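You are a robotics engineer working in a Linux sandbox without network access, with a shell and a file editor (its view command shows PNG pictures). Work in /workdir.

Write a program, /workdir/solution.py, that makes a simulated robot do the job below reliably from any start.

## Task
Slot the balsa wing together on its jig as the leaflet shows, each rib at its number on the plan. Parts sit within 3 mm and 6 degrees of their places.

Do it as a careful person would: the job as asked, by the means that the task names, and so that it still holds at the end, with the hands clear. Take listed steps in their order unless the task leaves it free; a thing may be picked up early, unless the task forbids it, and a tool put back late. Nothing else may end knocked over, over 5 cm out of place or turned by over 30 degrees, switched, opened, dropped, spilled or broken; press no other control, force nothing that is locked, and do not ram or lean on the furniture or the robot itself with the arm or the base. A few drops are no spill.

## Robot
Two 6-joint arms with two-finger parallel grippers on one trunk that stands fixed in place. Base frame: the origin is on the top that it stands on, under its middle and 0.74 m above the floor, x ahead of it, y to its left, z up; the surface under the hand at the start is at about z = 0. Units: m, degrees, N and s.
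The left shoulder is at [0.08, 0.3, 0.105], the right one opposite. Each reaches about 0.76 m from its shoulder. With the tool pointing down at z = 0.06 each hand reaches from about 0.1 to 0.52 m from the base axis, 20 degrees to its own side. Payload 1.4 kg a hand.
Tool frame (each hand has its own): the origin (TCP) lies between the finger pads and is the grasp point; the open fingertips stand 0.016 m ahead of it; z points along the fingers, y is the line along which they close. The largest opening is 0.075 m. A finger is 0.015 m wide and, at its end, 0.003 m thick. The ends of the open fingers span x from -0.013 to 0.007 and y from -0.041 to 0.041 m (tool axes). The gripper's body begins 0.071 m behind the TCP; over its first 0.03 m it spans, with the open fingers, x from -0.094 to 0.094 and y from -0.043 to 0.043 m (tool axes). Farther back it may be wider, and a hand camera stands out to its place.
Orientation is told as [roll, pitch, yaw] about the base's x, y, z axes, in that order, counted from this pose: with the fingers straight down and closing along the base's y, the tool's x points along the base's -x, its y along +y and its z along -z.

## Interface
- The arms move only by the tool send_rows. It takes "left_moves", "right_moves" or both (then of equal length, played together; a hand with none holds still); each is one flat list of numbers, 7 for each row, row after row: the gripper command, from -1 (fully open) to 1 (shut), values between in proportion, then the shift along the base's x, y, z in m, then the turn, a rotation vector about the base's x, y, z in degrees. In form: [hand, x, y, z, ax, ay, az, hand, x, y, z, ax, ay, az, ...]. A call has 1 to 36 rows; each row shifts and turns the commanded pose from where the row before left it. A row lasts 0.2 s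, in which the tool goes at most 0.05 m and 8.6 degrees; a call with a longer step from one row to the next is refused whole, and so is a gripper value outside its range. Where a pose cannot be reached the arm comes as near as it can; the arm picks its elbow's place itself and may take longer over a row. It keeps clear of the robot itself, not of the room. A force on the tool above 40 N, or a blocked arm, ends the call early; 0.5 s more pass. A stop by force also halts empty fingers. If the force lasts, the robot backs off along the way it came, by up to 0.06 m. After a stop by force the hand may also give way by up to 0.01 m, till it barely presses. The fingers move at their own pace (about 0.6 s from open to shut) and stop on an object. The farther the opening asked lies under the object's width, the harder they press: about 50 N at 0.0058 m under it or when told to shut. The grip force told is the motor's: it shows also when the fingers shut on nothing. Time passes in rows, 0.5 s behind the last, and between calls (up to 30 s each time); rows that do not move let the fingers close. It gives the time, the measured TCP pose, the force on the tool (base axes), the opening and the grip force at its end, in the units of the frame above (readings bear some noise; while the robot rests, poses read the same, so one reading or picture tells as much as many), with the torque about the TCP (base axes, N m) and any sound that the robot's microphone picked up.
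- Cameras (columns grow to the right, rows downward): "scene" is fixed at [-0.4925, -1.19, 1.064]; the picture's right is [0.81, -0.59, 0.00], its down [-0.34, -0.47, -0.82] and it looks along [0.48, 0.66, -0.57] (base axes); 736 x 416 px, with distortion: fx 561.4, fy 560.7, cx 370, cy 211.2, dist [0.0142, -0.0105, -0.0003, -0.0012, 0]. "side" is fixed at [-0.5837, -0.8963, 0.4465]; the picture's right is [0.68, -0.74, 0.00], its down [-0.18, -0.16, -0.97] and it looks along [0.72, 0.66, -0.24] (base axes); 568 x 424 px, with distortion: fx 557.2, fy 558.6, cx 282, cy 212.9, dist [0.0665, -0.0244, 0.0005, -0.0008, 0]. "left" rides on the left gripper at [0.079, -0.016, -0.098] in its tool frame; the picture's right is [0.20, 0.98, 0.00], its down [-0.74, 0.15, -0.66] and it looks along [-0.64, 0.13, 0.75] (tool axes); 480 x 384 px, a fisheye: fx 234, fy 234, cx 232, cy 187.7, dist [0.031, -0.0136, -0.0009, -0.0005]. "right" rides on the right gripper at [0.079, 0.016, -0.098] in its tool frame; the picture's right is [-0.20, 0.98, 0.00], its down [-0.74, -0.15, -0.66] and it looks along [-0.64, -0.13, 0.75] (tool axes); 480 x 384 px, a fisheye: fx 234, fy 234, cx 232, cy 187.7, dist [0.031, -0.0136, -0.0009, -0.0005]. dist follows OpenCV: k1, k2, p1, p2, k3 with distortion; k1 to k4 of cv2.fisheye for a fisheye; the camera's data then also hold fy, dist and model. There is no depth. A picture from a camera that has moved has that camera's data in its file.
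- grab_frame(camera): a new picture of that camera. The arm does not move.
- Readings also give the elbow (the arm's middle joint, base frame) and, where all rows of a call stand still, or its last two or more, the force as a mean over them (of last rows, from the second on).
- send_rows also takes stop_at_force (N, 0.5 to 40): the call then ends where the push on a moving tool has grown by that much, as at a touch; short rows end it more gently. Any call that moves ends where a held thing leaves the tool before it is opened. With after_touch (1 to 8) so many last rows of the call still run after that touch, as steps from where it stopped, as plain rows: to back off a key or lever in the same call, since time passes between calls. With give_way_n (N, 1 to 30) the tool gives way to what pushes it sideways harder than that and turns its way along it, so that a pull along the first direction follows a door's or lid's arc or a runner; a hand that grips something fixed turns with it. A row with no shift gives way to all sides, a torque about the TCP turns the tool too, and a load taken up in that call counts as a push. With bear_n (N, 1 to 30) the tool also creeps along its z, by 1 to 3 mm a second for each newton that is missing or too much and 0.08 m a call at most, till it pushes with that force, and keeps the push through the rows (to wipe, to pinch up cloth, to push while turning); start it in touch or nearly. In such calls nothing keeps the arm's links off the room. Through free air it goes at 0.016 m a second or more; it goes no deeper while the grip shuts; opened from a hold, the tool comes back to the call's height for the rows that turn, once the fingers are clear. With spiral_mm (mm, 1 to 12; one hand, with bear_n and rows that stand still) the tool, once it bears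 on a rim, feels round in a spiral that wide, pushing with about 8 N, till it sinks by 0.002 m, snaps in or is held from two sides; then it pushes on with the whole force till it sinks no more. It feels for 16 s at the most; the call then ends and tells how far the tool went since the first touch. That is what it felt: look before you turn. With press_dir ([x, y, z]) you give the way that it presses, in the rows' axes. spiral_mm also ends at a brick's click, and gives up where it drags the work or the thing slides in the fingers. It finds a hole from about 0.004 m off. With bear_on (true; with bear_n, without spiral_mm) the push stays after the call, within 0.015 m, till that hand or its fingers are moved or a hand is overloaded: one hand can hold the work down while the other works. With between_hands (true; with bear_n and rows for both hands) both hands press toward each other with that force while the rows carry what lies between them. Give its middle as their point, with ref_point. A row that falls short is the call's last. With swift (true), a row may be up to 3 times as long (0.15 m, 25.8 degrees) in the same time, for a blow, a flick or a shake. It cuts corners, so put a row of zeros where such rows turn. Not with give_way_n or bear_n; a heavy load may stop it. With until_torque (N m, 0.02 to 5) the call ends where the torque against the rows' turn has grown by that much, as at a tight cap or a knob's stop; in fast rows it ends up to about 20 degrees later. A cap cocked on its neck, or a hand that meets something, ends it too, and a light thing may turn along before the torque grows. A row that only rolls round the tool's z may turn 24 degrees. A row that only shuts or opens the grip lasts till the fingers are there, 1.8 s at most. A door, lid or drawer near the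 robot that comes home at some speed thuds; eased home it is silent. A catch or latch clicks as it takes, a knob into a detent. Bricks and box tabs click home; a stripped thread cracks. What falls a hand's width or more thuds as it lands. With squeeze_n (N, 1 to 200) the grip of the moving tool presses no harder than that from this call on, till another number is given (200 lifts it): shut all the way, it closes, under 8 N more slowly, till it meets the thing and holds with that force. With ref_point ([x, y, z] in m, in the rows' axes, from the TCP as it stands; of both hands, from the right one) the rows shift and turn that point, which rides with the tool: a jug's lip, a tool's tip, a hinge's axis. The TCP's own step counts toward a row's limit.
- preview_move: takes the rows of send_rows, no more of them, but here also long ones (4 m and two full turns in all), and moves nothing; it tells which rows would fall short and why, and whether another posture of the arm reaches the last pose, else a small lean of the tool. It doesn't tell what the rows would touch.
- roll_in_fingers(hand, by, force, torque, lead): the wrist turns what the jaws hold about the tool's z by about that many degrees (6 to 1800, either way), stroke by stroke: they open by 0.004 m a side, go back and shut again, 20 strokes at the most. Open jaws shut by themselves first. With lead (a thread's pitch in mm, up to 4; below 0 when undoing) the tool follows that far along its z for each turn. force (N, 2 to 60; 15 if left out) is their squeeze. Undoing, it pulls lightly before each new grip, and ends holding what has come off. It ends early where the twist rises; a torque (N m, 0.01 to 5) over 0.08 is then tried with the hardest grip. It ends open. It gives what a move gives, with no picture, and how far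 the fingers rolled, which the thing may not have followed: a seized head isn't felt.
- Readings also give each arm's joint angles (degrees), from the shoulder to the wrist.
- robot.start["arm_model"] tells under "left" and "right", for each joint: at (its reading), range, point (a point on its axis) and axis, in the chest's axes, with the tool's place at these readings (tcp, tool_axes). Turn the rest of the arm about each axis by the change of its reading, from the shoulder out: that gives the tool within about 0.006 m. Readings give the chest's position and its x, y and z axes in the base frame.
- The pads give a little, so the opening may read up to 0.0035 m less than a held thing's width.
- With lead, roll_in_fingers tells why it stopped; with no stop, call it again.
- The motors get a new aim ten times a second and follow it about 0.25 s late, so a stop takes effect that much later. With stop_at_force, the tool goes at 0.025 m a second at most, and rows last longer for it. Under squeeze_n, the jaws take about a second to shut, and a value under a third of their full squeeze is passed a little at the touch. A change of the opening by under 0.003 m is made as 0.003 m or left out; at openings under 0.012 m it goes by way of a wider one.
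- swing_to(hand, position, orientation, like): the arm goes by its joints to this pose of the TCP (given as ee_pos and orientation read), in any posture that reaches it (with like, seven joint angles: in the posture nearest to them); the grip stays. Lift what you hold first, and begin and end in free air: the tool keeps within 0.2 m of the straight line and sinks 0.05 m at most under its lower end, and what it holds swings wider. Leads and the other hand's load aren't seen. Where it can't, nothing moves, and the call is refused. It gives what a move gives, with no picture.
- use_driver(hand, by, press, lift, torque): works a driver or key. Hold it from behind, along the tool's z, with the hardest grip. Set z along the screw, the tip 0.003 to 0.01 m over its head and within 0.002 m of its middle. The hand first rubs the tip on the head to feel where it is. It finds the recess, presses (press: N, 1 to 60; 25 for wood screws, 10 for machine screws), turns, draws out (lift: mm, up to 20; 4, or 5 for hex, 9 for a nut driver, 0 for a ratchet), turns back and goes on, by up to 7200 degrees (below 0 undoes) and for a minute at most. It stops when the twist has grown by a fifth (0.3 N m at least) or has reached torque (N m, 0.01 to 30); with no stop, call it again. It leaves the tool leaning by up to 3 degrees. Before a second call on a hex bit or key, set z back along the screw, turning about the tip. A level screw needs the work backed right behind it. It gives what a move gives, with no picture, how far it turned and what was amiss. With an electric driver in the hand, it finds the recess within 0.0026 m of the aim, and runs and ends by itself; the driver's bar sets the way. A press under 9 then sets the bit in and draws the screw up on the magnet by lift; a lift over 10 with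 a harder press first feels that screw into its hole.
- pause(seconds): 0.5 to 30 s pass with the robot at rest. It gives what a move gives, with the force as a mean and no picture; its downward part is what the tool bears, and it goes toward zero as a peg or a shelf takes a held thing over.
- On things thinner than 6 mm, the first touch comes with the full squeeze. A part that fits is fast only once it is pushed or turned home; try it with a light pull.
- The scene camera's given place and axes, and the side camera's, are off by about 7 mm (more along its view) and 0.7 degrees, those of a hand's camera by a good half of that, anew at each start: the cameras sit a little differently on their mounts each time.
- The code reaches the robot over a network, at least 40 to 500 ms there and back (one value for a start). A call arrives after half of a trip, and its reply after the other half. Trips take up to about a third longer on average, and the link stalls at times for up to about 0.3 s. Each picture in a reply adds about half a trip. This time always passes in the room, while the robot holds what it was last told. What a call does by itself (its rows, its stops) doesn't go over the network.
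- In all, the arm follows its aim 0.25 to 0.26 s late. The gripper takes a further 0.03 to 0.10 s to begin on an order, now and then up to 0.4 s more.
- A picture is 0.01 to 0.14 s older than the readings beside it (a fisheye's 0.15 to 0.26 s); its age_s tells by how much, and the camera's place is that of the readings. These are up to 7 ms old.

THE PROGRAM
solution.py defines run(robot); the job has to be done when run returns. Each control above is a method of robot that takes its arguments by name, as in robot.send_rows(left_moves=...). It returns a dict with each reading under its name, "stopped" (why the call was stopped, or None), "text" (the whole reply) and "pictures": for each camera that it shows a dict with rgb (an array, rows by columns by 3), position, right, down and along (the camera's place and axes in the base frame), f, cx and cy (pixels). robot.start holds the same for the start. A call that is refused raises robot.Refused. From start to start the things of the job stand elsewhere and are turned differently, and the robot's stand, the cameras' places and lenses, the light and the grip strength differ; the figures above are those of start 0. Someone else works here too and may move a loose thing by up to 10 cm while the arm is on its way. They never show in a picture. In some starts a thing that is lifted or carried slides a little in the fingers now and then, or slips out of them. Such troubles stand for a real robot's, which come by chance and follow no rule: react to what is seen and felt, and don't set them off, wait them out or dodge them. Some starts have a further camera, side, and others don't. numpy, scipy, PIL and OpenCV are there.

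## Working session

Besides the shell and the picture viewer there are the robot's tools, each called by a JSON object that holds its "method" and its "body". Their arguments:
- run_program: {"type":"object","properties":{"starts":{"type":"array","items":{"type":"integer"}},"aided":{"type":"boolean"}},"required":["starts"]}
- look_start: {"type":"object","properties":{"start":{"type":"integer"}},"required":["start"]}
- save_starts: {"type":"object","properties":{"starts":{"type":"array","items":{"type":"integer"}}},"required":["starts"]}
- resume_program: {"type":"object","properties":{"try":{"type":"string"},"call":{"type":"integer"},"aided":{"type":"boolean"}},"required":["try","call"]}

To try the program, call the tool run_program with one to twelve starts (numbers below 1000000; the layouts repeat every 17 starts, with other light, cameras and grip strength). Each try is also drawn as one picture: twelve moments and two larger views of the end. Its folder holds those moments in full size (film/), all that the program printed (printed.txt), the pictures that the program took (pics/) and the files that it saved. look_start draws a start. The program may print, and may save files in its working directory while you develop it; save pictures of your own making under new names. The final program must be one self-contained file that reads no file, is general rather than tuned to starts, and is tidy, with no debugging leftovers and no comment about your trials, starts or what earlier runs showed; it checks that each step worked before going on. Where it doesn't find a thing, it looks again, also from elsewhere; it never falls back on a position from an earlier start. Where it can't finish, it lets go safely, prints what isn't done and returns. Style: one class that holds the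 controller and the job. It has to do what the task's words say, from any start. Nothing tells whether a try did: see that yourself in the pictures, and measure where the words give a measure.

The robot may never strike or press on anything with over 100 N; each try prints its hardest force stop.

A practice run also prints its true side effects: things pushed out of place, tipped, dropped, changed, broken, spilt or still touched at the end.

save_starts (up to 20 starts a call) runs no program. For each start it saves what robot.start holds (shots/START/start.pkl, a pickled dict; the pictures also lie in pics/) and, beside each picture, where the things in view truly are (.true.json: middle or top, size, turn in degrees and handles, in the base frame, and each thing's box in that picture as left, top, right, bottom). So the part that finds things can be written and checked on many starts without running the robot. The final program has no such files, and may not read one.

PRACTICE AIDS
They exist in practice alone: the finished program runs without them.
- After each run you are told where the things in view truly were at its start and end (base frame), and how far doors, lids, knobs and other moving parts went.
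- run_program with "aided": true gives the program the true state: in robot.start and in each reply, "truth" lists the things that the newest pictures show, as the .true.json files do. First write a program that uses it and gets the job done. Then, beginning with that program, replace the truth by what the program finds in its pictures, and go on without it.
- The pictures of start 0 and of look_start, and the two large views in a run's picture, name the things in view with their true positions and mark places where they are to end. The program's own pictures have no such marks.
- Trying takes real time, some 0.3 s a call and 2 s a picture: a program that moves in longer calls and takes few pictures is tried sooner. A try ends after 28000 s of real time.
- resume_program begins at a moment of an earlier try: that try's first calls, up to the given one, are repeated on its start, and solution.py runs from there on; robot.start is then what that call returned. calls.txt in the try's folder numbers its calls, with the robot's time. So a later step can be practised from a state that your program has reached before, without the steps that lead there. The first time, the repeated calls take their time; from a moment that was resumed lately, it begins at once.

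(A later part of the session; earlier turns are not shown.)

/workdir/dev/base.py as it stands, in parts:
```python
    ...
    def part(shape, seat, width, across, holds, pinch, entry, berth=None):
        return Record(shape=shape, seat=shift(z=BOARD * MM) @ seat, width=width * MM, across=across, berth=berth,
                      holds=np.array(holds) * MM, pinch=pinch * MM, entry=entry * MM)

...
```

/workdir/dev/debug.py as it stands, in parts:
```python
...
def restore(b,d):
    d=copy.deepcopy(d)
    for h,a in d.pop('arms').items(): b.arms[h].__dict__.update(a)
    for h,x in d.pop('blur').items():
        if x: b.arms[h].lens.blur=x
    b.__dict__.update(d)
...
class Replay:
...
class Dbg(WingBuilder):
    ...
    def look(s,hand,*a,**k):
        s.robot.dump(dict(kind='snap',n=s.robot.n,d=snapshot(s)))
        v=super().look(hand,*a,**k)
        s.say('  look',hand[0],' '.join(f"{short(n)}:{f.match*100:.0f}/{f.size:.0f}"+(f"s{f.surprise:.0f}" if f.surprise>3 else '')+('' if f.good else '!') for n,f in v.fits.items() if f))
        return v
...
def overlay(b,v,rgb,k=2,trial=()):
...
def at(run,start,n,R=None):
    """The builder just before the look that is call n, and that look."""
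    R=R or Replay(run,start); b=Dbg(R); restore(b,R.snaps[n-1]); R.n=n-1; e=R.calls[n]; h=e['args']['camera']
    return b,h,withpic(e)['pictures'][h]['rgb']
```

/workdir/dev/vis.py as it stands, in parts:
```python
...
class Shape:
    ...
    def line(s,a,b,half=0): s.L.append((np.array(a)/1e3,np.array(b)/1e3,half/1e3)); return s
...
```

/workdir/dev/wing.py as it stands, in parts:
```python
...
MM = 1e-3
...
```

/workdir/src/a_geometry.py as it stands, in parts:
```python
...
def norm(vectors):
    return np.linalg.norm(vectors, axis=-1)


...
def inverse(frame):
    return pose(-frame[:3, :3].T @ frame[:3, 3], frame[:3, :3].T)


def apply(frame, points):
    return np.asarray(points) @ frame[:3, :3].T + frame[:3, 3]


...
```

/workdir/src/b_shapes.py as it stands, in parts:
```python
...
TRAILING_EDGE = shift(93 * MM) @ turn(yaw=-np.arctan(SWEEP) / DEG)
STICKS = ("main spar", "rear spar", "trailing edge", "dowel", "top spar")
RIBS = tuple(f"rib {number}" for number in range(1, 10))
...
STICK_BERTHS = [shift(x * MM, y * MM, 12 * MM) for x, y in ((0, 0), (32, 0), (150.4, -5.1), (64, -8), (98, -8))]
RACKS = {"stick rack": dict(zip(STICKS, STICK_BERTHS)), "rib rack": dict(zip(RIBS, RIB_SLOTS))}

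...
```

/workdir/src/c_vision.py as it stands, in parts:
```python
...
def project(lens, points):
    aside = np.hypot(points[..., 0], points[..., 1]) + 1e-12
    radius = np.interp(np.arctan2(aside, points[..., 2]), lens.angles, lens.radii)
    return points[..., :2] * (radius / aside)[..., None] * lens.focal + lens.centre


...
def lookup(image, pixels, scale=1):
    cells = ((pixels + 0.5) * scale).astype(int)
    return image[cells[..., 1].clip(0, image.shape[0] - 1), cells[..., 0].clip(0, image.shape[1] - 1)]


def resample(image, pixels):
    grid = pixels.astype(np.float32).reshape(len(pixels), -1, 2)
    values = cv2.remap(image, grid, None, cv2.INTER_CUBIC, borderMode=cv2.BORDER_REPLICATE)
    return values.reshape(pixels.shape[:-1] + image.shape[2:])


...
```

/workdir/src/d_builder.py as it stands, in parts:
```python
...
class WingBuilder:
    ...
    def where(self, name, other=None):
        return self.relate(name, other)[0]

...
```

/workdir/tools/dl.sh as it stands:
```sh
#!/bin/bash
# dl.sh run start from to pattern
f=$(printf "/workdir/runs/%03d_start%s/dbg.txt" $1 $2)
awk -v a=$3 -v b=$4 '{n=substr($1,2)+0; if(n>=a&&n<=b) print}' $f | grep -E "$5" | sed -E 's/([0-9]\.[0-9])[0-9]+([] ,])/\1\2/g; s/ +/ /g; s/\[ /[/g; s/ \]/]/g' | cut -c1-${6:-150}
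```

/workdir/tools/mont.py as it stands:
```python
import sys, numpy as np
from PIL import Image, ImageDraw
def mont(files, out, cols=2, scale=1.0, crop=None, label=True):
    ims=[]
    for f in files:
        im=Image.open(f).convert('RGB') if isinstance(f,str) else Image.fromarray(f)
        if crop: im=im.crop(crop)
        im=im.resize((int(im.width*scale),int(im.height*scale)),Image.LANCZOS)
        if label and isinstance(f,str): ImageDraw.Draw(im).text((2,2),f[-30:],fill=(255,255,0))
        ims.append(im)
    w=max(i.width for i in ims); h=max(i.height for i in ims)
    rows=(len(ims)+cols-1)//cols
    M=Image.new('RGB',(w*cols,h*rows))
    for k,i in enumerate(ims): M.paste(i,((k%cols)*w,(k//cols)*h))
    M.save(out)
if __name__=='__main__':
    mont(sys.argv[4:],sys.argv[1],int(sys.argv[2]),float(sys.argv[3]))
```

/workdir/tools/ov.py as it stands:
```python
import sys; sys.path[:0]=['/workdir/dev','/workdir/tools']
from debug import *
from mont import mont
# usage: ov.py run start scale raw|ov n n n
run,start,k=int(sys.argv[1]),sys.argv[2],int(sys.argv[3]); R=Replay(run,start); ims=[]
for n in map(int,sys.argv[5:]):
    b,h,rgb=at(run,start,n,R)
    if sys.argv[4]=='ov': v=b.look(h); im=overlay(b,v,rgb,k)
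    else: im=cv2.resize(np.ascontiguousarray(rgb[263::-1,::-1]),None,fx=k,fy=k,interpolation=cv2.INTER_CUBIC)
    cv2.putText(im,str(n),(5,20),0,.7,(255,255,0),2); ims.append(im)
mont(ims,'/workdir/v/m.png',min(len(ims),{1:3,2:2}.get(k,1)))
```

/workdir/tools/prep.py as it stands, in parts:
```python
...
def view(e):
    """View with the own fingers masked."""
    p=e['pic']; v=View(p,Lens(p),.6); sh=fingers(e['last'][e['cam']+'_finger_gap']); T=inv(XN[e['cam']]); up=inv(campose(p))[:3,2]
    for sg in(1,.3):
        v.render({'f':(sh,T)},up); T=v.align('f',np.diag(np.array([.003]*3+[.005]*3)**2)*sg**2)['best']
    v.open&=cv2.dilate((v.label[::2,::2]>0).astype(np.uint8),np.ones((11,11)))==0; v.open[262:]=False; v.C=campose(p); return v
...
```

```bash
cd /workdir && tools/dl.sh 11 0 49 202 "steer|down|lowered|held|gap" 125
```

```text
[54] steer [-0.2 -5.0 -1.6 -0.4 -0.1 -0.0] aim [-0.1 -0.1 0. 1.2 -0.8 -0.1] trim [0.2 3.7 1.2 0.2 0.0 0.0]
[57] steer [1.3 -0.5 -0.1 -0.1 0.0 -0.1] aim [0.0 -0.1 0. -0.3 -0.3 0.1] trim [-0.4 3.8 1.3 0.3 0.0 0.0]
[60] steer [0.1 -0.1 -0.2 -0.0 0.0 -0.0] aim [-0.0 0.1 -0.1 -0.3 0.3 0.0] trim [-0.5 3.7 1.5 0.3 -0.0 0.1]
[61] gap 0.0 21.1 [0.6, 0.6, -0.4]
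[63] gap 0.0 21.5 [1.2, 0.1, -1.5]
[65] held [-0.1 -0.0 -1.9 -0.0 0.1 0.0]
[68] steer [-1.4 1.8 1.0 0.2 0.0 -0.0] aim [-0.0 -0.0 0.3 0.4 -0.3 0.0] trim [0.5 2.4 0.7 0.1 -0.0 0.1]
[71] steer [0.8 0.0 -0.5 0.1 -0.2 0.0] aim [-0. -0.0 0.1 0.2 0.0 0.0] trim [0.1 2.4 1.0 0.0 0.0 0.1]
[72] down r 0.0 asked 10.5 [0.3 -4.3 11.3 -0.1 -0.2 0.1] [-0.8, -2.8, 0.0]
[73] down r 0.0 asked 6.8 [0.2 -2.6 7.8 -0.2 -0.1 0.1] [-1.3, -1.6, 0.3]
[74] down r 0.0 asked 3.4 [0.0 -2.5 3.9 -0.3 0.1 0.0] [-2.3, -3.1, -0.2]
[75] down r 0.0 asked -0.6 [-0.2 -2.5 3.3 -0.1 -0.0 0.0] [-1.4, -2.1, 5.2]
[76] down r 2.4 asked 0.3 [-0.2 -2.5 3.2 -0.2 -0.0 -0.0] [1.8, 2.7, 7.9]
[77] down r 3.8 asked 0.3 [-0.5 -2.3 2.8 -0.3 0.0 -0.0] [-0.1, -0.8, 5.6]
[78] down r 5.2 asked -0.1 [-0.6 -2.4 2.3 -0.1 -0.2 -0.1] [0.6, 2.9, 7.9]
[80] lowered [0.2 -3.1 3.3 -0.7 -0.3 -0.1] tool [-0. -2.8 3.6 -0.7 -0.3 -0.1]
[81] held [0.0 -0.0 0.1 -0.0 -0.1 0.0]
[84] steer [-0.3 -1.4 -0.4 0.0 -0.1 -0.1] aim [-0. -0.0 0. -0.0 0.0 0.0] trim [0.3 3.6 1.3 0.0 0.2 0.2]
[85] down r 0.0 asked 10.5 [0.0 -3.3 11.4 -0.2 -0.0 0.1] [0.4, 0.7, 1.1]
[86] down r 0.0 asked 6.9 [-0.2 -1.8 7.4 -0.3 0.0 0.3] [-2.1, -3.7, -0.4]
[87] down r 0.0 asked 2.9 [0.0 -1.4 3.8 -0.5 0.3 0.1] [-2.7, -3.8, -1.3]
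[88] down r 0.0 asked -0.6 [0.1 -1.4 2.9 -0.2 0.1 0.1] [-1.2, -2.3, 6.5]
[89] down r 2.4 asked -0.1 [0.2 -2.3 2.8 -0.1 0.0 -0.1] [2.3, 3.1, 8.9]
[90] down r 3.8 asked -0.2 [0. -1.3 2.4 -0.1 0.0 0.1] [0.3, -0.3, 5.8]
[91] down r 5.2 asked -0.6 [0.3 -1.7 1.9 -0.2 0.2 -0.1] [1.6, 2.7, 8.9]
[93] lowered [0.1 -1.7 3.0 -0.7 0.0 -0.0] tool [0.1 -1.4 3.3 -0.6 0.0 -0.0]
[94] held [0.0 -0.1 0.4 -0.0 -0.0 -0.0]
[97] steer [0.9 -0.1 0.8 0.0 -0.0 0.1] aim [0.0 -0.0 -0.1 -0.0 -0.0 0.0] trim [-0.3 3.7 0.6 -0.0 0.2 0.1]
[98] down r 0.0 asked 10.5 [-1.0 -4.6 10.6 -0.3 0.2 0.1] [-2.1, -2.8, -0.5]
[99] down r 0.0 asked 6.1 [-0.3 -1.6 6.2 -0.4 0.3 0.0] [-2.6, -4.0, -0.2]
[100] down r 0.0 asked 1.7 [-0.3 -1.3 3.4 -0.3 0.2 0.1] [-1.7, -3.8, 3.7]
[101] down r 0.0 asked -1.1 [0.0 -1.9 3.0 -0.2 -0.1 0.0] [1.9, 3.1, 11.3]
[102] down r 2.4 asked 0.1 [0.4 -2.2 2.9 -0.3 -0.0 -0.0] [-0.9, -1.2, 5.0]
[103] down r 3.8 asked -0.0 [-0.3 -1.5 2.4 -0.4 0.0 0.0] [-2.0, -3.1, 4.9]
[104] down r 5.2 asked -0.6 [-0.0 -1.7 1.6 -0.1 0.3 -0.1] [0.2, 0.5, 8.6]
[106] lowered [0.1 -1.8 3.0 -0.8 0.1 -0.0] tool [0.1 -1.5 3.4 -0.8 0.2 -0.0]
[116] steer [0.1 1.4 1.8 0.0 -0.2 0.2] aim [0.2 -0.0 0. 0.0 2.0 -0.0] trim [-0.0 -1.1 -1.5 -0.0 0.1 -0.2]
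[119] steer [-0.0 -0.8 -0.1 0.2 -0.0 -0.0] aim [0. 0.2 0.2 0.1 0.5 -0.0] trim [-0.0 -0.5 -1.4 -0.2 0.1 -0.2]
[120] gap 0.0 20.8 [1.6, -0.7, -0.1]
[122] gap 0.0 21.3 [0.3, -1.0, -1.9]
[124] held [-0.0 -0.1 -0.3 0.1 0.2 0.0]
[127] steer [-1.3 1.0 -2.0 0.3 0.3 -0.1] aim [-0.0 0.0 0.0 -0.6 -0.3 -0.0] trim [1.0 -1.4 0.0 -0.4 -0.1 -0.1]
[130] steer [-0.3 0.6 1.5 -0.0 -0.0 0.0] aim [-0. 0.0 0.0 -0.1 0.1 -0.0] trim [1.1 -1.8 -0.7 -0.4 -0.0 -0.1]
[131] down r 0.0 asked 10.5 [-0.6 -1.6 10.7 0.2 -0.0 0.2] [1.5, -1.6, -0.5]
[132] down r 0.0 asked 6.3 [-1.0 0.5 7.6 0.3 0.1 0.3] [0.8, -0.6, 0.8]
[133] down r 0.0 asked 3.1 [-0.9 0.7 7.1 0.0 -0.0 0.2] [-1.4, -0.1, 3.2]
[134] down r 2.4 asked 4.2 [1.1 -0.5 5.5 -0.4 0.0 0.1] [-1.8, 2.4, -1.7]
[135] down r 0.0 asked 1.0 [0.9 -0.0 2.4 -0.3 0.0 0.0] [-2.2, 3.5, -1.2]
[136] down r 0.0 asked -2.0 [0.1 -0.8 0.1 -0.0 -0. -0.1] [-2.4, 4.6, -1.6]
[138] lowered [-0.0 0.0 0.7 0.7 0.0 -0.0] tool [-0.0 -0.2 0.5 0.7 0.0 -0.0]
[147] steer [0.0 0.0 0.4 -0.3 0.3 -0.0] aim [-0.0 -0.0 0. 0.2 -0.0 0.0] trim [1.2 -1.8 -1.1 -0.1 -0.3 -0.0]
[150] steer [2.3 -1.2 1.2 -0.1 -0.5 0.] aim [-0.2 -0.0 0.2 -0.1 0.0 -0.0] trim [-0.6 -0.8 -2.1 -0.0 0.1 -0.0]
[153] steer [-0.5 0.3 -0.0 -0.0 0.2 0.1] aim [-0.0 -0.0 0.1 0.3 -0.0 -0.0] trim [-0.3 -1.1 -2.1 -0.1 -0.0 -0.1]
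[154] gap 0.0 21.3 [0.3, -0.1, -0.3]
[156] gap 0.0 21.1 [0.5, -0.2, -1.1]
[158] held [-0.0 -0.0 -0.2 0.5 -0.1 0.0]
[161] steer [0.5 0.3 -0.4 -0.0 -0.1 -0.0] aim [0.0 0.0 0.0 -0.0 -0.0 -0.0] trim [-0.8 -1.3 -1.7 -0.0 0.1 -0.1]
[162] down r 0.0 asked 10.5 [-0.8 -3.4 10.6 0.0 -0.0 0.0] [-2.8, 3.7, -1.4]
[163] down r 0.0 asked 6.1 [-0.9 0.0 7.5 0.0 0.0 0.2] [-3.3, 4.2, 0.0]
[164] down r 0.0 asked 3.1 [-0.8 0.2 7.0 -0.2 -0.0 0.2] [0.3, -3.4, 8.0]
[165] down r 2.4 asked 4.0 [-0.6 -0.1 7.0 -0.2 -0.0 0.0] [-3.8, 3.1, 2.6]
[166] down r 3.8 asked 4.0 [-0.6 -0.2 5.9 -0.3 -0.0 -0.1] [-3.2, 3.8, -0.3]
[167] down r 5.2 asked 2.9 [0.0 0.6 4.0 -0.1 -0.1 -0.0] [-2.4, 4.5, 0.0]
[168] down r 0.0 asked -0.5 [-0.3 0.6 -0.7 0.0 -0.0 -0.0] [3.0, -4.5, 2.9]
[170] lowered [-0.2 0.7 -0.8 0.0 -0.1 -0.1] tool [-0.3 0.7 -0.8 0.0 -0.1 -0.1]
[179] steer [-2.4 0.3 -0.8 -0.0 0.3 0.2] aim [0.1 0.0 0. 0.0 -0.0 -0.0] trim [0.9 -1.7 -0.8 -0.0 -0.2 -0.3]
[182] steer [0.1 1.0 0.0 0.0 -0.1 -0.0] aim [0.0 0.1 0.0 -0.1 0.0 -0.0] trim [0.7 -2.4 -0.8 -0.0 -0.1 -0.2]
[183] gap 0.0 18.7 [-0.6, 0.1, 0.7]
[185] gap 0.0 19.0 [-0.4, 0.0, -1.5]
[187] held [0.0 0.1 0.4 -0.0 -0.0 0.1]
[190] steer [1.3 -0.3 -0.6 0.0 -0.0 -0.1] aim [-0.1 -0.0 -0.0 -0. -0.3 -0.0] trim [-0.3 -2.1 -0.4 -0.0 -0.0 -0.1]
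[191] down r 0.0 asked 11.5 [-0.3 0.7 11.1 0.0 0.1 -0.1] [-0.9, 1.0, 0.1]
[192] down r 0.0 asked 6.7 [-0.7 0.8 10.0 0.1 0.0 -0.2] [-0.8, 1.0, 6.4]
[193] down r 2.4 asked 7.1 [-0.1 0.0 5.8 -0.2 -0.1 -0.0] [3.7, -3.5, 0.2]
[194] down r 0.0 asked 1.4 [0.4 0.6 0.9 -0.2 -0.1 -0.0] [2.9, -3.2, 0.9]
[195] down r 0.0 asked -2.0 [-0.0 0.2 -0.0 -0.1 -0.0 -0.1] [-0.5, 1.3, 3.1]
[197] lowered [-0.2 0.3 0.2 -0.4 0.2 -0.0] tool [-0.1 0.5 0.3 -0.3 0.3 -0.0]
```

```bash
cd /workdir && tools/dl.sh 11 0 202 243 "shows|TROUB" 125 | head -30;  tools/dl.sh 11 0 270 700 "down|lowered" 125 | sed -E 's/ tool.*//; s/down r//; s/asked//' | awk '/lowered/||$3<7.5'
```

```text
[202] shows trailing edge 0.7 267 0 6949
[207] shows rib 1 0.5 62 0 634
[210] shows rib 1 0.4 142 58 1668
[213] shows rib 1 0.5 141 24 1687
[216] shows rib 1 0.4 128 102 1571
[216] shows rib 1 0.4 128 104 1585
[216] shows rib 1 0.4 129 103 1579
[216] TROUBLE the rib 1 isn't where it was
[240] shows rib 1 0.5 67 0 668
[243] shows rib 1 0.4 128 70 1611
[243] shows rib 1 0.4 128 70 1600
[243] shows rib 1 0.5 127 70 1599
[243] TROUBLE the rib 1 isn't where it was
[282]  0.0  2.1 [0.6 0.3 4.4 0.2 -1.2 -0.0] [0.6, -0.2, 0.5]
[283]  0.0  -0.1 [0.6 -0.2 1.8 0.2 -0.4 -0.0] [-0.3, 0.8, 2.0]
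[284]  0.0  -2.0 [0.3 0.0 0.4 0.2 -0.4 -0.0] [-1.1, -5.5, 0.9]
[286] lowered [0.2 -0.5 -0.2 0.0 -0.5 -0.0]
[313]  0.0  4.5 [-2.2 -1.6 5.4 -0.0 -1.6 0.0] [-1.4, -5.8, 1.3]
[314]  0.0  1.0 [-0.4 -2.3 4.7 -0.1 -0.9 -0.1] [-1.0, -1.6, 6.5]
[315]  2.4  1.7 [-2.0 -0.8 4.6 -0.0 -0.8 0.3] [2.8, 1.3, 8.4]
[316]  3.8  1.7 [-0.5 -0.0 2.0 0.3 -0.5 0.0] [0.4, 3.4, 3.0]
[317]  0.0  -2.0 [-0.3 -0.3 0.8 0.3 -0.3 -0.0] [-2.6, -5.3, 2.9]
[319] lowered [0.2 -0.4 0.9 0.4 -1.0 -0.0]
[347]  0.0  3.7 [-0.8 -0.4 3.7 -0.0 -1.2 -0.2] [0.4, 0.3, -0.1]
[348]  0.0  -0.7 [0.4 0.0 0.3 0.3 0.2 0.2] [0.2, -1.4, 2.3]
[350] lowered [-0.2 -0.3 0.0 -0. 0.2 0.0]
[373]  0.0  5.6 [-0.9 0.4 6.3 -0.0 -1.5 -0.0] [0.5, 0.8, 1.0]
[374]  0.0  1.8 [0.0 -0.0 1.9 -0.1 -0.7 0.0] [-3.1, 2.4, -0.6]
[375]  0.0  -2.0 [-0.0 0.2 -0.2 0.2 -0.0 0.1] [-3.5, 1.5, 2.2]
[377] lowered [-0.5 -0.4 0.3 -0.1 0.1 0.1]
[401]  0.0  6.4 [-0.2 0.1 6.9 -0.0 -1.7 0.0] [-2.9, -4.6, -1.1]
[402]  0.0  2.4 [-0.0 0.0 3.4 0.0 -1.5 -0.1] [-3.2, -4.7, -0.7]
[403]  0.0  -1.1 [0.6 -0.3 -0.2 0.0 -0.3 -0.2] [2.1, 4.6, 3.1]
[405] lowered [0.7 -0.3 -0.4 -0.0 -0.0 -0.1]
[467]  0.0  3.4 [-0.7 -0.7 5.8 0.0 -1.2 -0.1] [-0.3, -0.7, 0.6]
[468]  0.0  1.3 [0.2 -0.3 1.8 -0.1 -0.6 -0.1] [-1.5, -1.9, -0.8]
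[469]  0.0  -2.0 [0.1 -0.7 -0.2 -0.1 -0.2 -0.2] [-3.2, -3.9, 0.7]
[471] lowered [-0.1 -0.6 -0.1 -0.1 0.0 -0.0]
[497]  0.0  6.1 [-1.6 0.3 7.6 0.0 -1.5 0.0] [-3.2, -3.4, -0.5]
[498]  0.0  3.2 [-0.1 -0.4 4.3 -0. -1.4 -0.1] [0.2, 0.7, 1.3]
[499]  0.0  -0.2 [0.2 0.7 1.9 0.0 -0.5 0.0] [-3.9, -3.7, -0.3]
[500]  0.0  -2.0 [-0.7 -0.3 0.0 0.1 -0.3 0.0] [2.0, 1.4, 4.1]
[502] lowered [0.3 0.1 0.1 0.2 -0.1 0.]
[525]  0.0  6.3 [-1.9 -0.9 6.8 -0.0 -1.4 -0.1] [-1.2, 0.1, -0.5]
[526]  0.0  2.3 [-0.9 -0.6 3.3 -0.0 -1.1 -0.1] [-1.3, -1.7, 1.0]
[527]  0.0  -1.1 [0.7 -0.1 -0.3 -0.1 -0.1 -0.1] [0.6, 1.1, 2.1]
[529] lowered [0.3 0.2 -0.3 0.2 -0.0 -0.1]
[553]  0.0  4.1 [-0.7 -0.2 5.2 0.0 -1.5 0.0] [-2.7, -2.6, -0.3]
[554]  0.0  0.8 [-0.6 -0.7 2.8 0.0 -0.3 -0.2] [-3.4, -2.0, 3.9]
[555]  0.0  -1.7 [-0.2 -0.9 0.0 0.2 -0.0 -0.2] [0.3, 0.6, 2.9]
[557] lowered [-0.2 0.0 0.1 0.0 0.1 -0.0]
[583]  0.0  7.3 [-1.2 -0.5 8.3 0.0 -1.3 -0.2] [-3.3, -1.7, -1.0]
[584]  0.0  3.8 [-0.6 -0.9 5.6 0.1 -1.3 -0.2] [-2.0, -0.5, 0.8]
[585]  0.0  1.1 [-0.1 -0.0 1.4 -0.0 -0.4 -0.1] [2.1, 0.5, 0.0]
[586]  0.0  -2.0 [0.2 -0.4 -0.4 -0.0 -0.1 -0.2] [1.3, 1.5, 3.7]
[588] lowered [0.2 0.0 -0.0 0.0 -0.0 -0.0]
[611]  0.0  7.3 [-1.6 -0.2 8.9 -0.0 -1.2 -0.0] [-2.1, -0.4, 0.8]
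[612]  0.0  4.4 [-1.1 -0.3 5.7 -0.0 -1.3 -0.1] [-2.8, -0.4, -1.2]
[613]  0.0  1.2 [-0.0 -0.4 1.7 -0.1 -0.7 -0.1] [-1.7, -0.7, -0.3]
[614]  0.0  -2.0 [-0.1 -0.1 -0.4 -0.0 -0.1 -0.0] [3.2, 1.1, 4.9]
[616] lowered [-0. 0. -0.1 0.0 0.1 -0.0]
[639]  0.0  6.4 [-2.3 -1. 6.9 -0.1 -1.2 -0.1] [3.1, 1.4, 5.8]
[640]  0.0  2.4 [-1.8 -0.5 5.3 -0.0 -1.0 -0.0] [-2.4, -1.4, 9.5]
[641]  0.0  0.8 [-1.8 -0.7 5.2 0.2 -0.3 -0.1] [-1.6, -0.5, 10.3]
[642]  2.4  2.2 [-1.5 -0.8 5.4 0.1 -0.5 0.0] [-3.2, -0.2, 6.2]
[643]  3.8  2.4 [-2.2 -0.0 5.0 0.5 -0.6 0.0] [-2.0, -1.5, 5.7]
[644]  5.2  2.0 [-2.0 -0.4 4.9 0.3 -0.4 0.3] [3.0, 1.7, 7.5]
[646] lowered [-1.2 -0.2 5.9 0.0 0.3 0.4]
[654]  0.0  5.2 [-1.9 0.1 6.4 0.0 -1.1 0.1] [-0.5, -0.2, 3.9]
[655]  0.0  2.0 [-1.3 -0.0 5.3 -0.0 -0.5 0.0] [2.6, 0.6, 11.3]
[656]  2.4  2.4 [-1.7 0.2 4.8 0.2 -0.4 0.3] [0.6, -1.0, 10.3]
[657]  3.8  1.8 [-1.6 0.5 4.6 0.5 -0.2 0.3] [2.2, -1.0, 10.5]
[658]  5.2  1.6 [-1.4 0.2 3.8 0.2 -0.2 0.2] [0.7, 0.1, 10.0]
[660] lowered [-1.3 0.2 4.6 0.1 0.1 0.1]
[670]  0.0  6.3 [-1.5 -0.1 6.7 -0.0 -1.2 0.0] [-0.8, 0.0, 0.2]
[671]  0.0  2.2 [-1.1 -0.1 5.0 -0.0 -0.3 0.0] [-1.5, -0.7, 9.0]
[672]  0.0  0.6 [-0.9 -0.2 4.9 -0.1 0.0 -0.0] [-3.4, -1.1, 10.7]
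[673]  2.4  1.9 [-0.9 0.7 5.0 -0. -0.2 0.3] [-2.2, -1.5, 4.9]
[674]  3.8  2.1 [-1.2 0.7 4.8 -0.0 -0.5 0.2] [-0.2, -1.2, 6.3]
[675]  5.2  1.8 [-0.4 0.0 4.6 0.0 -0.5 0.0] [0.4, 0.1, 8.5]
[677] lowered [-0.2 0.1 5.1 -0.2 0.7 0.1]
[700]  0.0  6.6 [-0.7 0.3 6.6 0.0 -1.4 0.0] [-2.3, -1.6, -1.4]
```

```bash
cd /workdir && tools/dl.sh 11 0 622 650 "held|steer|shows" 100; python tools/ov.py 11 0 2 ov 216 319 634 646 >/dev/null
```

```text
[625] shows rib 9 0.5 85 0 767
[625] steer [-0.5 -0.7 0.2 -0.0 0.0 -0.1] aim [-0.7 -1.0 0. 0.4 0.3 -0.6] trim [2.0 5.8 3.3 0.2 -0.2
[628] shows rib 9 0.4 98 3 1175
[628] steer [0.1 0.5 0.2 -0.0 -0.1 0.1] aim [-0.2 0.0 0.0 -0.2 -0.1 -0.0] trim [1.9 5.3 3.1 0.2 -0.0
[633] shows rib 9 0.5 58 0 684
[633] held [0.0 -0.1 -0.4 -0.0 0.2 -0.1]
[636] shows rib 9 0.5 57 0 674
[636] steer [0.4 0.2 0.1 0.0 0.1 -0.0] aim [-0.1 -0.0 0.2 0.1 -0.1 -0.0] trim [1.5 5.1 3.0 0.1 -0.2 
[646] shows rib 9 0.4 56 1 670
[647] shows rib 9 0.4 57 0 675
[647] held [-0.3 -0.0 0.6 -0.1 0.5 -0.0]
[650] shows rib 9 0.5 58 2 683
[650] steer [-0.5 -0.2 -0.0 0.0 -0.1 0.0] aim [0.0 0. -0.1 -0.1 -0.3 -0.0] trim [1.9 5.4 3.0 0.1 -0.Traceback (most recent call last):
  File "/workdir/tools/ov.py", line 7, in <module>
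    b,h,rgb=at(run,start,n,R)
            ~~^^^^^^^^^^^^^^^
  File "/workdir/dev/debug.py", line 111, in at
    R=R or Replay(run,start); b=Dbg(R); restore(b,R.snaps[n-1]); R.n=n-1; e=R.calls[n]; h=e['args']['camera']
                                                  ~~~~~~~^^^^^
KeyError: 633
```

View /workdir/v/m.png

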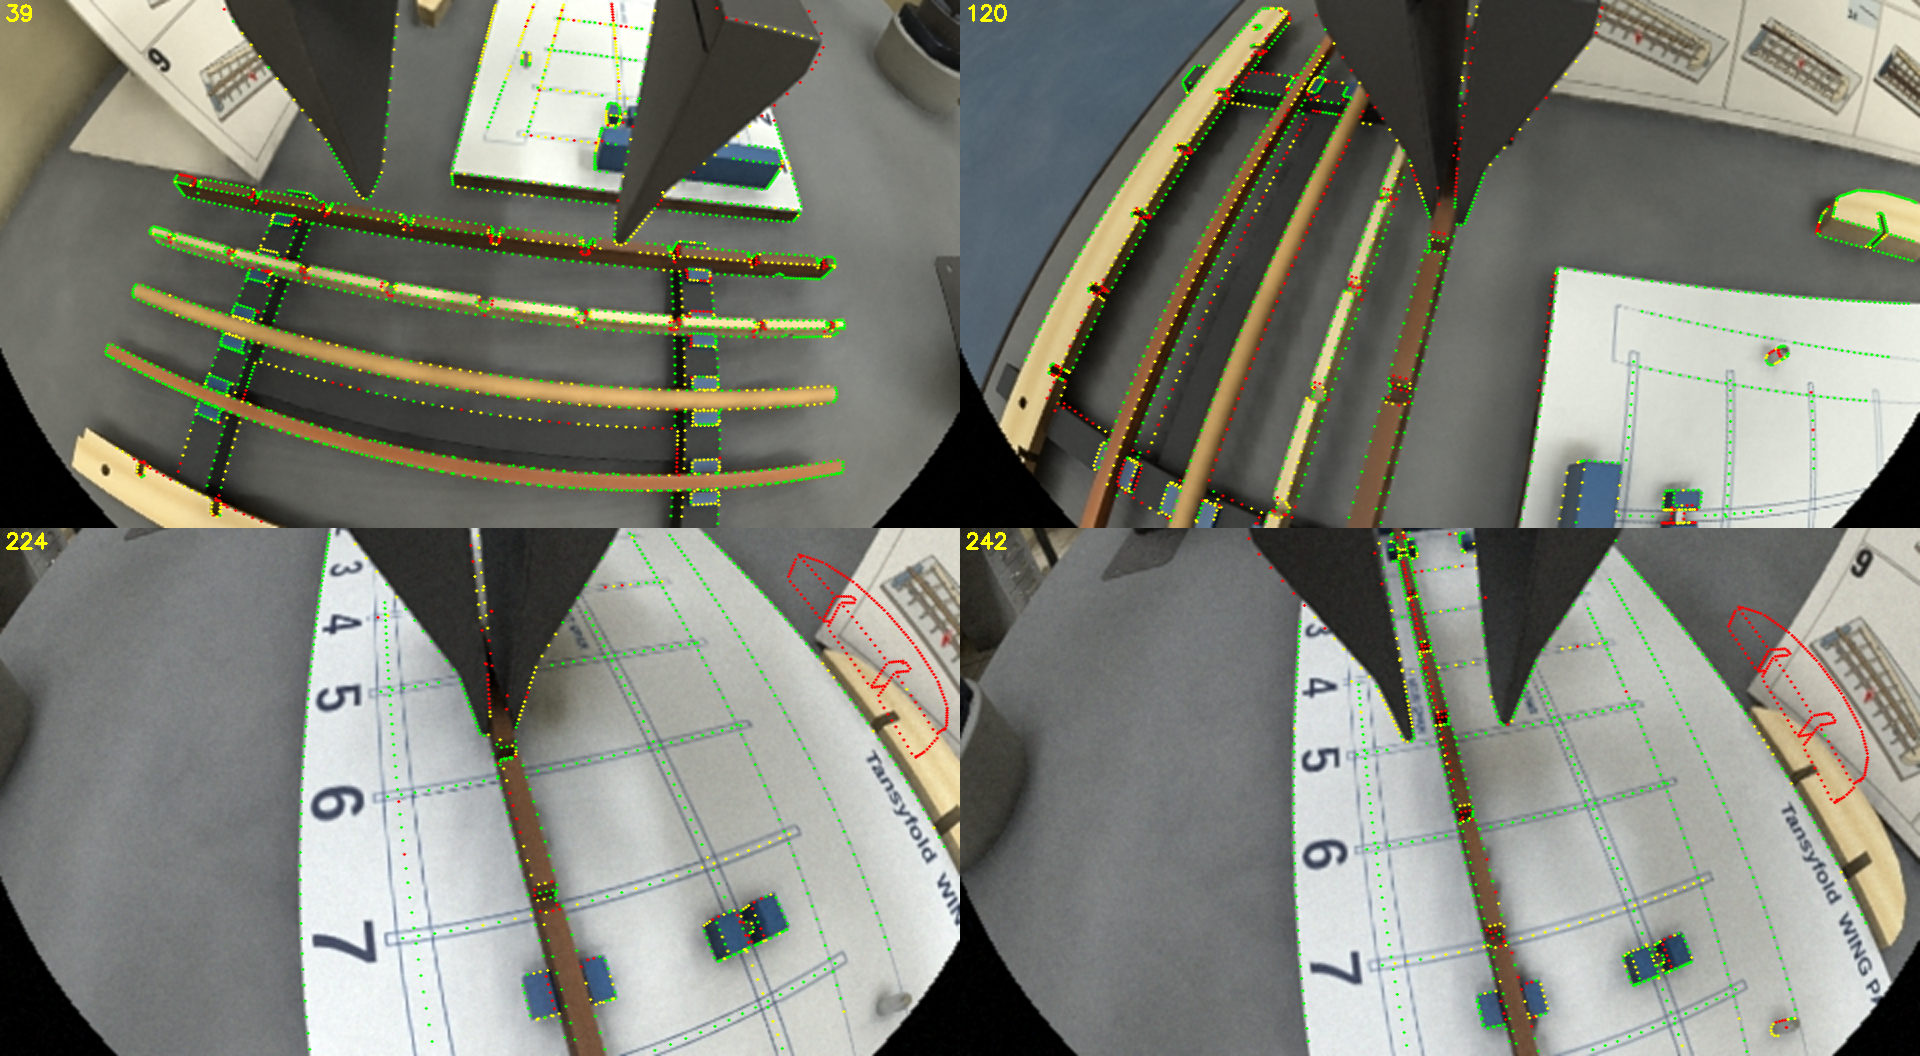

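```bash
cd /workdir && cat > tools/ov.py <<'E'
import sys; sys.path[:0]=['/workdir/dev','/workdir/tools']
from debug import *
from mont import mont
# usage: ov.py run start scale raw|ov[c] n n n      (c: crop round the fingers)
if os.path.exists('/workdir/v/m.png'): os.remove('/workdir/v/m.png')
run,start,k=int(sys.argv[1]),sys.argv[2],int(sys.argv[3]); R=Replay(run,start); ims=[]; mode=sys.argv[4]
for n in map(int,sys.argv[5:]):
    n=min((m+1 for m in R.snaps if m+1 in R.calls),key=lambda m:abs(m-n))
    b,h,rgb=at(run,start,n,R)
    if mode[:2]=='ov': v=b.look(h); im=overlay(b,v,rgb,k)
    else: im=cv2.resize(np.ascontiguousarray(rgb[263::-1,::-1]),None,fx=k,fy=k,interpolation=cv2.INTER_CUBIC)
    if mode[-1]=='c': im=np.ascontiguousarray(im[60*k:,170*k:330*k])
    cv2.putText(im,str(n),(5,20),0,.7,(255,255,0),2); ims.append(im)
mont(ims,'/workdir/v/m.png',min(len(ims),max(1,1940//ims[0].shape[1])))
E
python tools/ov.py 11 0 3 ovc 216 319 636 646 >/dev/null
```

```text
(no output)
```

View /workdir/v/m.png

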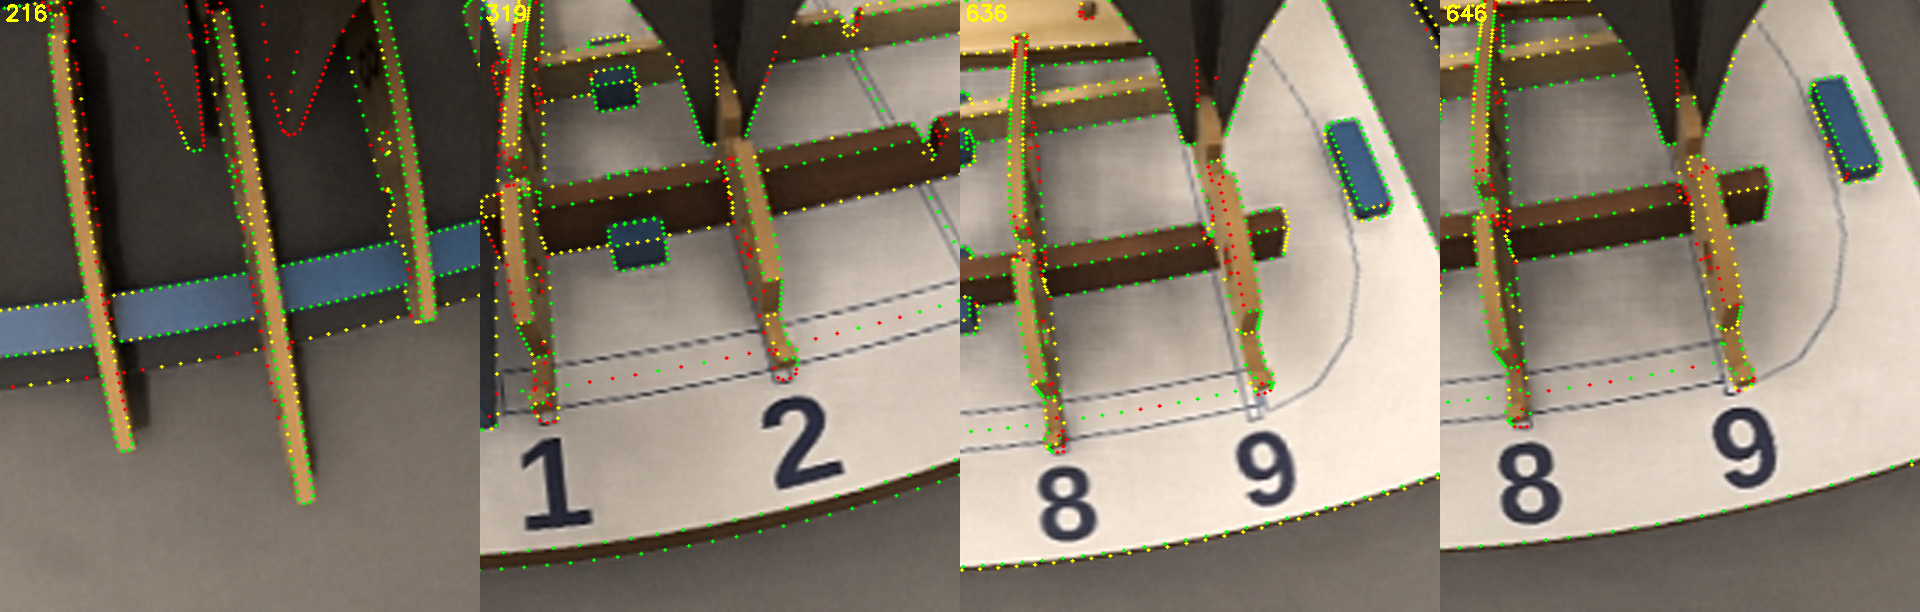

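```bash
cd /workdir && cat > tools/rect.py <<'E'
import sys; sys.path[:0]=['/workdir/dev','/workdir/tools']
from debug import *
from mont import mont
def rect(R,n,name,u,v,k=10,seat=True,gain=.7):
    b,h,rgb=at(0,0,n,R); b.out=open('/dev/null','w'); view=b.look(h); part=b.parts[name]
    F=inverse(view.camera)@(b.where('jig')@part.seat if seat else b.where(name))
    eye=inverse(F)[:3,3]; s=np.sign(eye[part.across])
    U,V=np.meshgrid(np.arange(u[0],u[1],1/k),np.arange(v[1],v[0],-1/k))
    P=np.zeros(U.shape+(3,)); P[...,part.along]=U*MM; P[...,2]=V*MM; P[...,part.across]=s*part.width/2
    im=resample(rgb,project(view.lens,apply(F,P))); im=(255*(im/255.)**gain).astype(np.uint8)
    for pc in part.shape.pieces:
        if abs(pc[0,part.across]-pc[1,part.across])<1e-6:
            near=pc[0,part.across]*s>0
            q=eye+(pc-eye)*((s*part.width/2-eye[part.across])/(pc[0,part.across]-eye[part.across]))
            pts=[(int((p[part.along]/MM-u[0])*k),int((v[1]-p[2]/MM)*k)) for p in q]
            cv2.line(im,*pts,(0,255,255) if near else (255,0,255),1)
    cv2.putText(im,f'{n} {(eye/MM).round()}',(5,15),0,.5,(255,255,0),1)
    return im
if __name__=='__main__':
    R=Replay(11,0)
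    mont([rect(R,n,f'rib {i}',(-44,112),(-4,32),6) for n,i in((291,1),(355,2),(382,2),(410,3),(507,5),(534,6),(621,9),(709,9))],'/workdir/v/m.png',2)
E
python tools/rect.py
```

```text
(no output)
```

View /workdir/v/m.png

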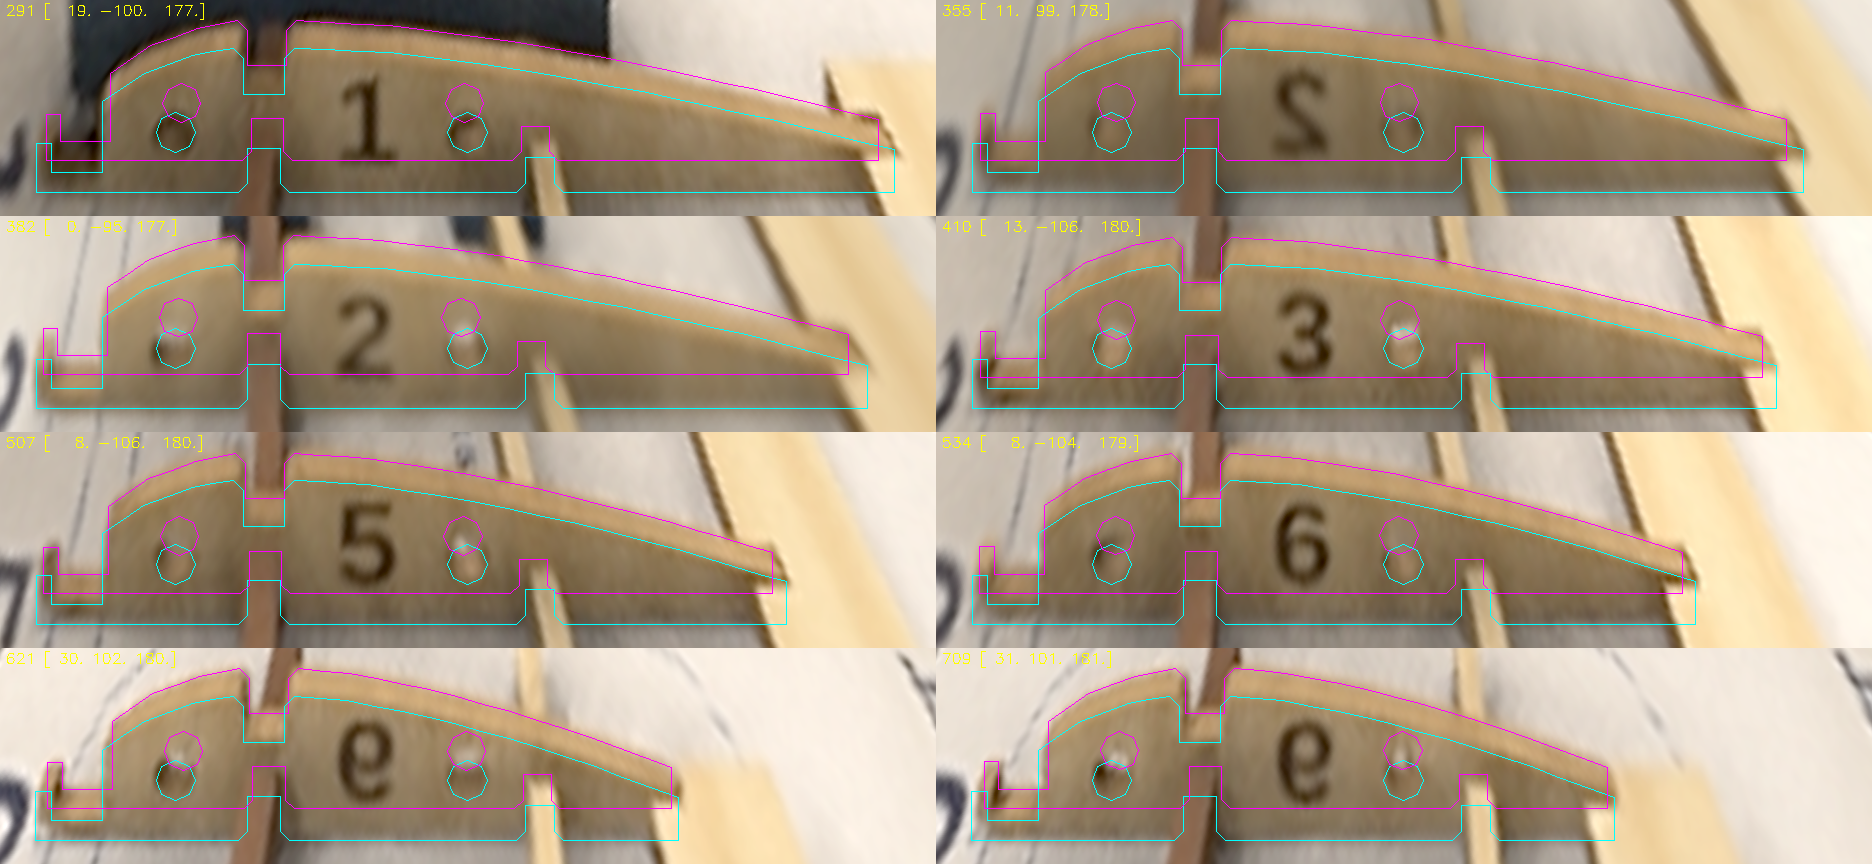

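```bash
cd /workdir && cat > tools/t11.py <<'E'
from rect import *
# average rectified patches over many (view, instance) pairs with similar viewing directions
def patches(runs,names,u,v,centres,k=14):
    out=[]
    for run,start in runs:
        R=Replay(run,start); b=Dbg(R); b.out=open('/dev/null','w')
        for n in sorted(R.snaps):
            if n+1 not in R.calls: continue
            restore(b,R.snaps[n]); h=R.calls[n+1]['args']['camera']
            for name in names:
                if name not in b.things or b.things[name].parent in HANDS: continue
                part=b.parts[name]; F=b.where(name,h+' camera'); eye=inverse(F)[:3,3]
                for c in centres:
                    p=np.eye(3)[part.along]*c*MM; d=eye-p
                    if lookup(b.arms[h].clear,project(b.arms[h].lens,apply(F,p))): out.append((abs(d[part.across])/norm(d)**2*(1-abs(d[part.along])/norm(d)),run,start,n+1,name,c))
    return sorted(out,reverse=True)
Rs={}
ims=[]
for names,cs,w,v in ((RIBS,[-31],14,(-3,20)),(['main spar'],STATIONS,14,(-3,20)),(['rear spar'],STATIONS,14,(-3,20))):
    P=patches([(11,0),(11,12),(11,7)],names,None,None,cs); seen=set(); m=0
    for s,run,start,n,name,c in P:
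        key=(start,n//8)
        if key in seen: continue
        seen.add(key); R=Rs.setdefault((run,start),Replay(run,start))
        ims.append(rect(R,n,name,(c-w,c+w),v,11,False,.6)); m+=1
        if m==6: break
mont(ims,'/workdir/v/m.png',6)
E
cd tools && python t11.py
```

```text
(no output)
```

View /workdir/v/m.png

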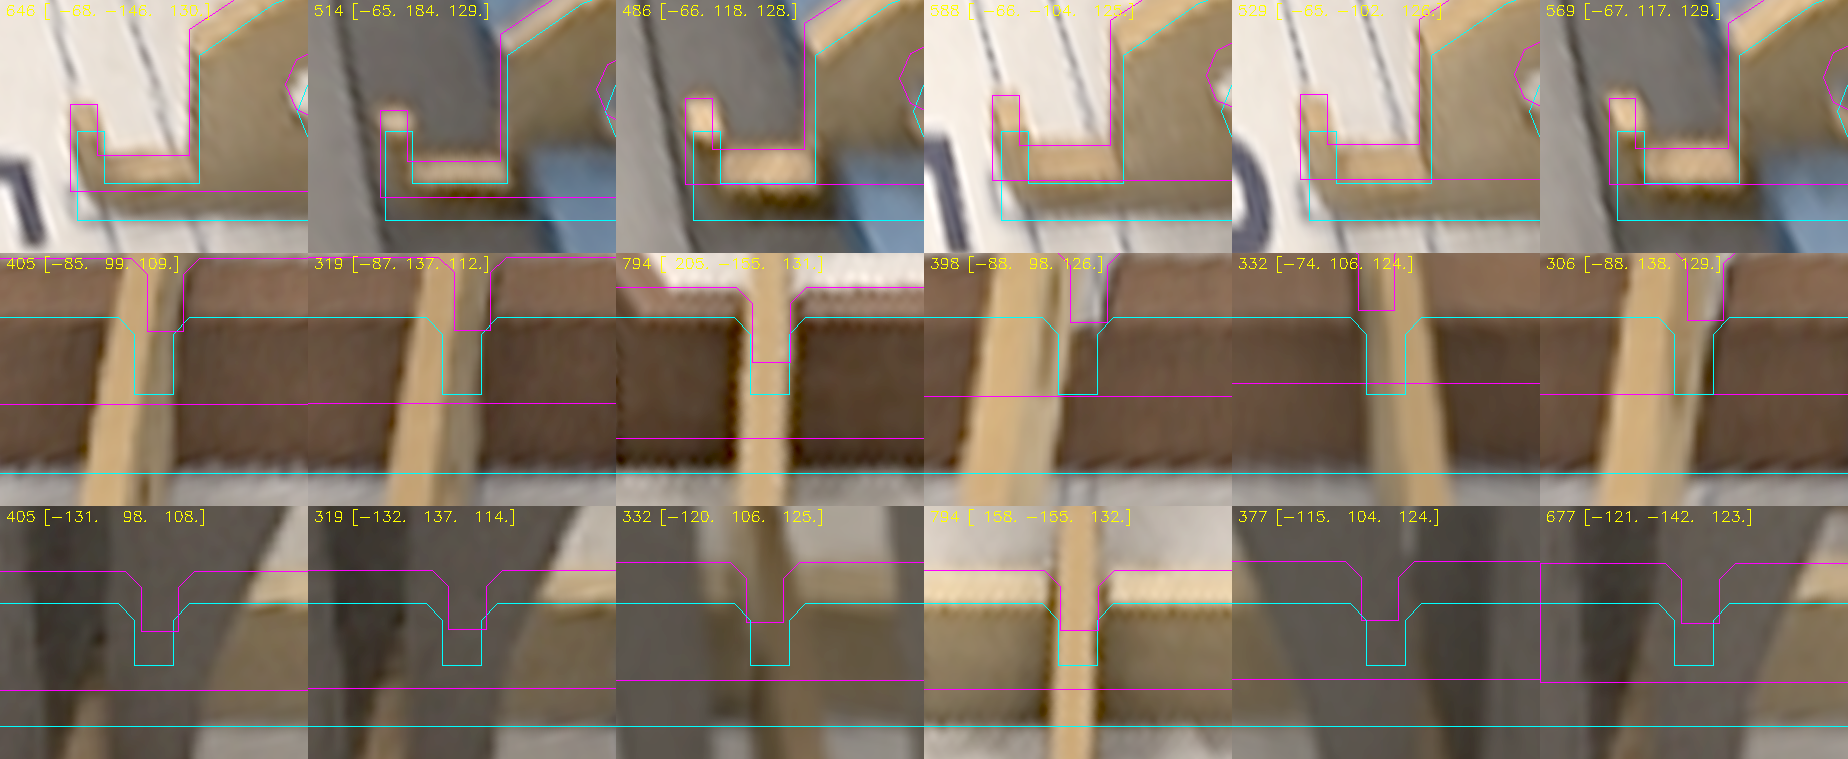

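```bash
cd /workdir && cat > tools/t11.py <<'E'
from rect import *
Rs={}; ims=[]
def patches(runs,name,centres):
    out=[]
    for run,start,last in runs:
        R=Rs.setdefault((run,start),Replay(run,start)); b=Dbg(R); b.out=open('/dev/null','w')
        for n in sorted(R.snaps):
            if n+1 not in R.calls or n>last: continue
            restore(b,R.snaps[n]); h=R.calls[n+1]['args']['camera']
            if name not in b.things or b.things[name].parent in HANDS: continue
            part=b.parts[name]; F=b.where(name,h+' camera'); eye=inverse(F)[:3,3]
            placed=[y for r,y in zip(RIBS,STATIONS) if r in b.things and b.things[r].parent!='rib rack']
            for c in centres:
                if placed and c>min(placed)-50: continue
                p=np.eye(3)[part.along]*c*MM; d=eye-p; px=project(b.arms[h].lens,apply(F,p))
                if lookup(b.arms[h].lens.inside,px) and (px[1]<150 or abs(px[0]-232)>25+(px[1]-150)): out.append((abs(d[part.across])/norm(d)**2*(1-abs(d[part.along])/norm(d)),run,start,n+1,name,c))
    return sorted(out,reverse=True)
for name,cs in (('main spar',STATIONS),('rear spar',STATIONS),('main spar',POSTS)):
    seen=set(); m=0
    for s,run,start,n,name,c in patches([(11,0,560 if cs is STATIONS else 55),(11,12,60),(11,7,60)],name,cs):
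        key=(start,n//20 if cs is STATIONS else (n,c))
        if key in seen: continue
        seen.add(key); ims.append(rect(Rs[run,start],n,name,(c-14,c+14),(-3,20),11,False,.6)); m+=1
        if m==6: break
mont(ims,'/workdir/v/m.png',6)
E
cd tools && python t11.py
```

```text
(no output)
```

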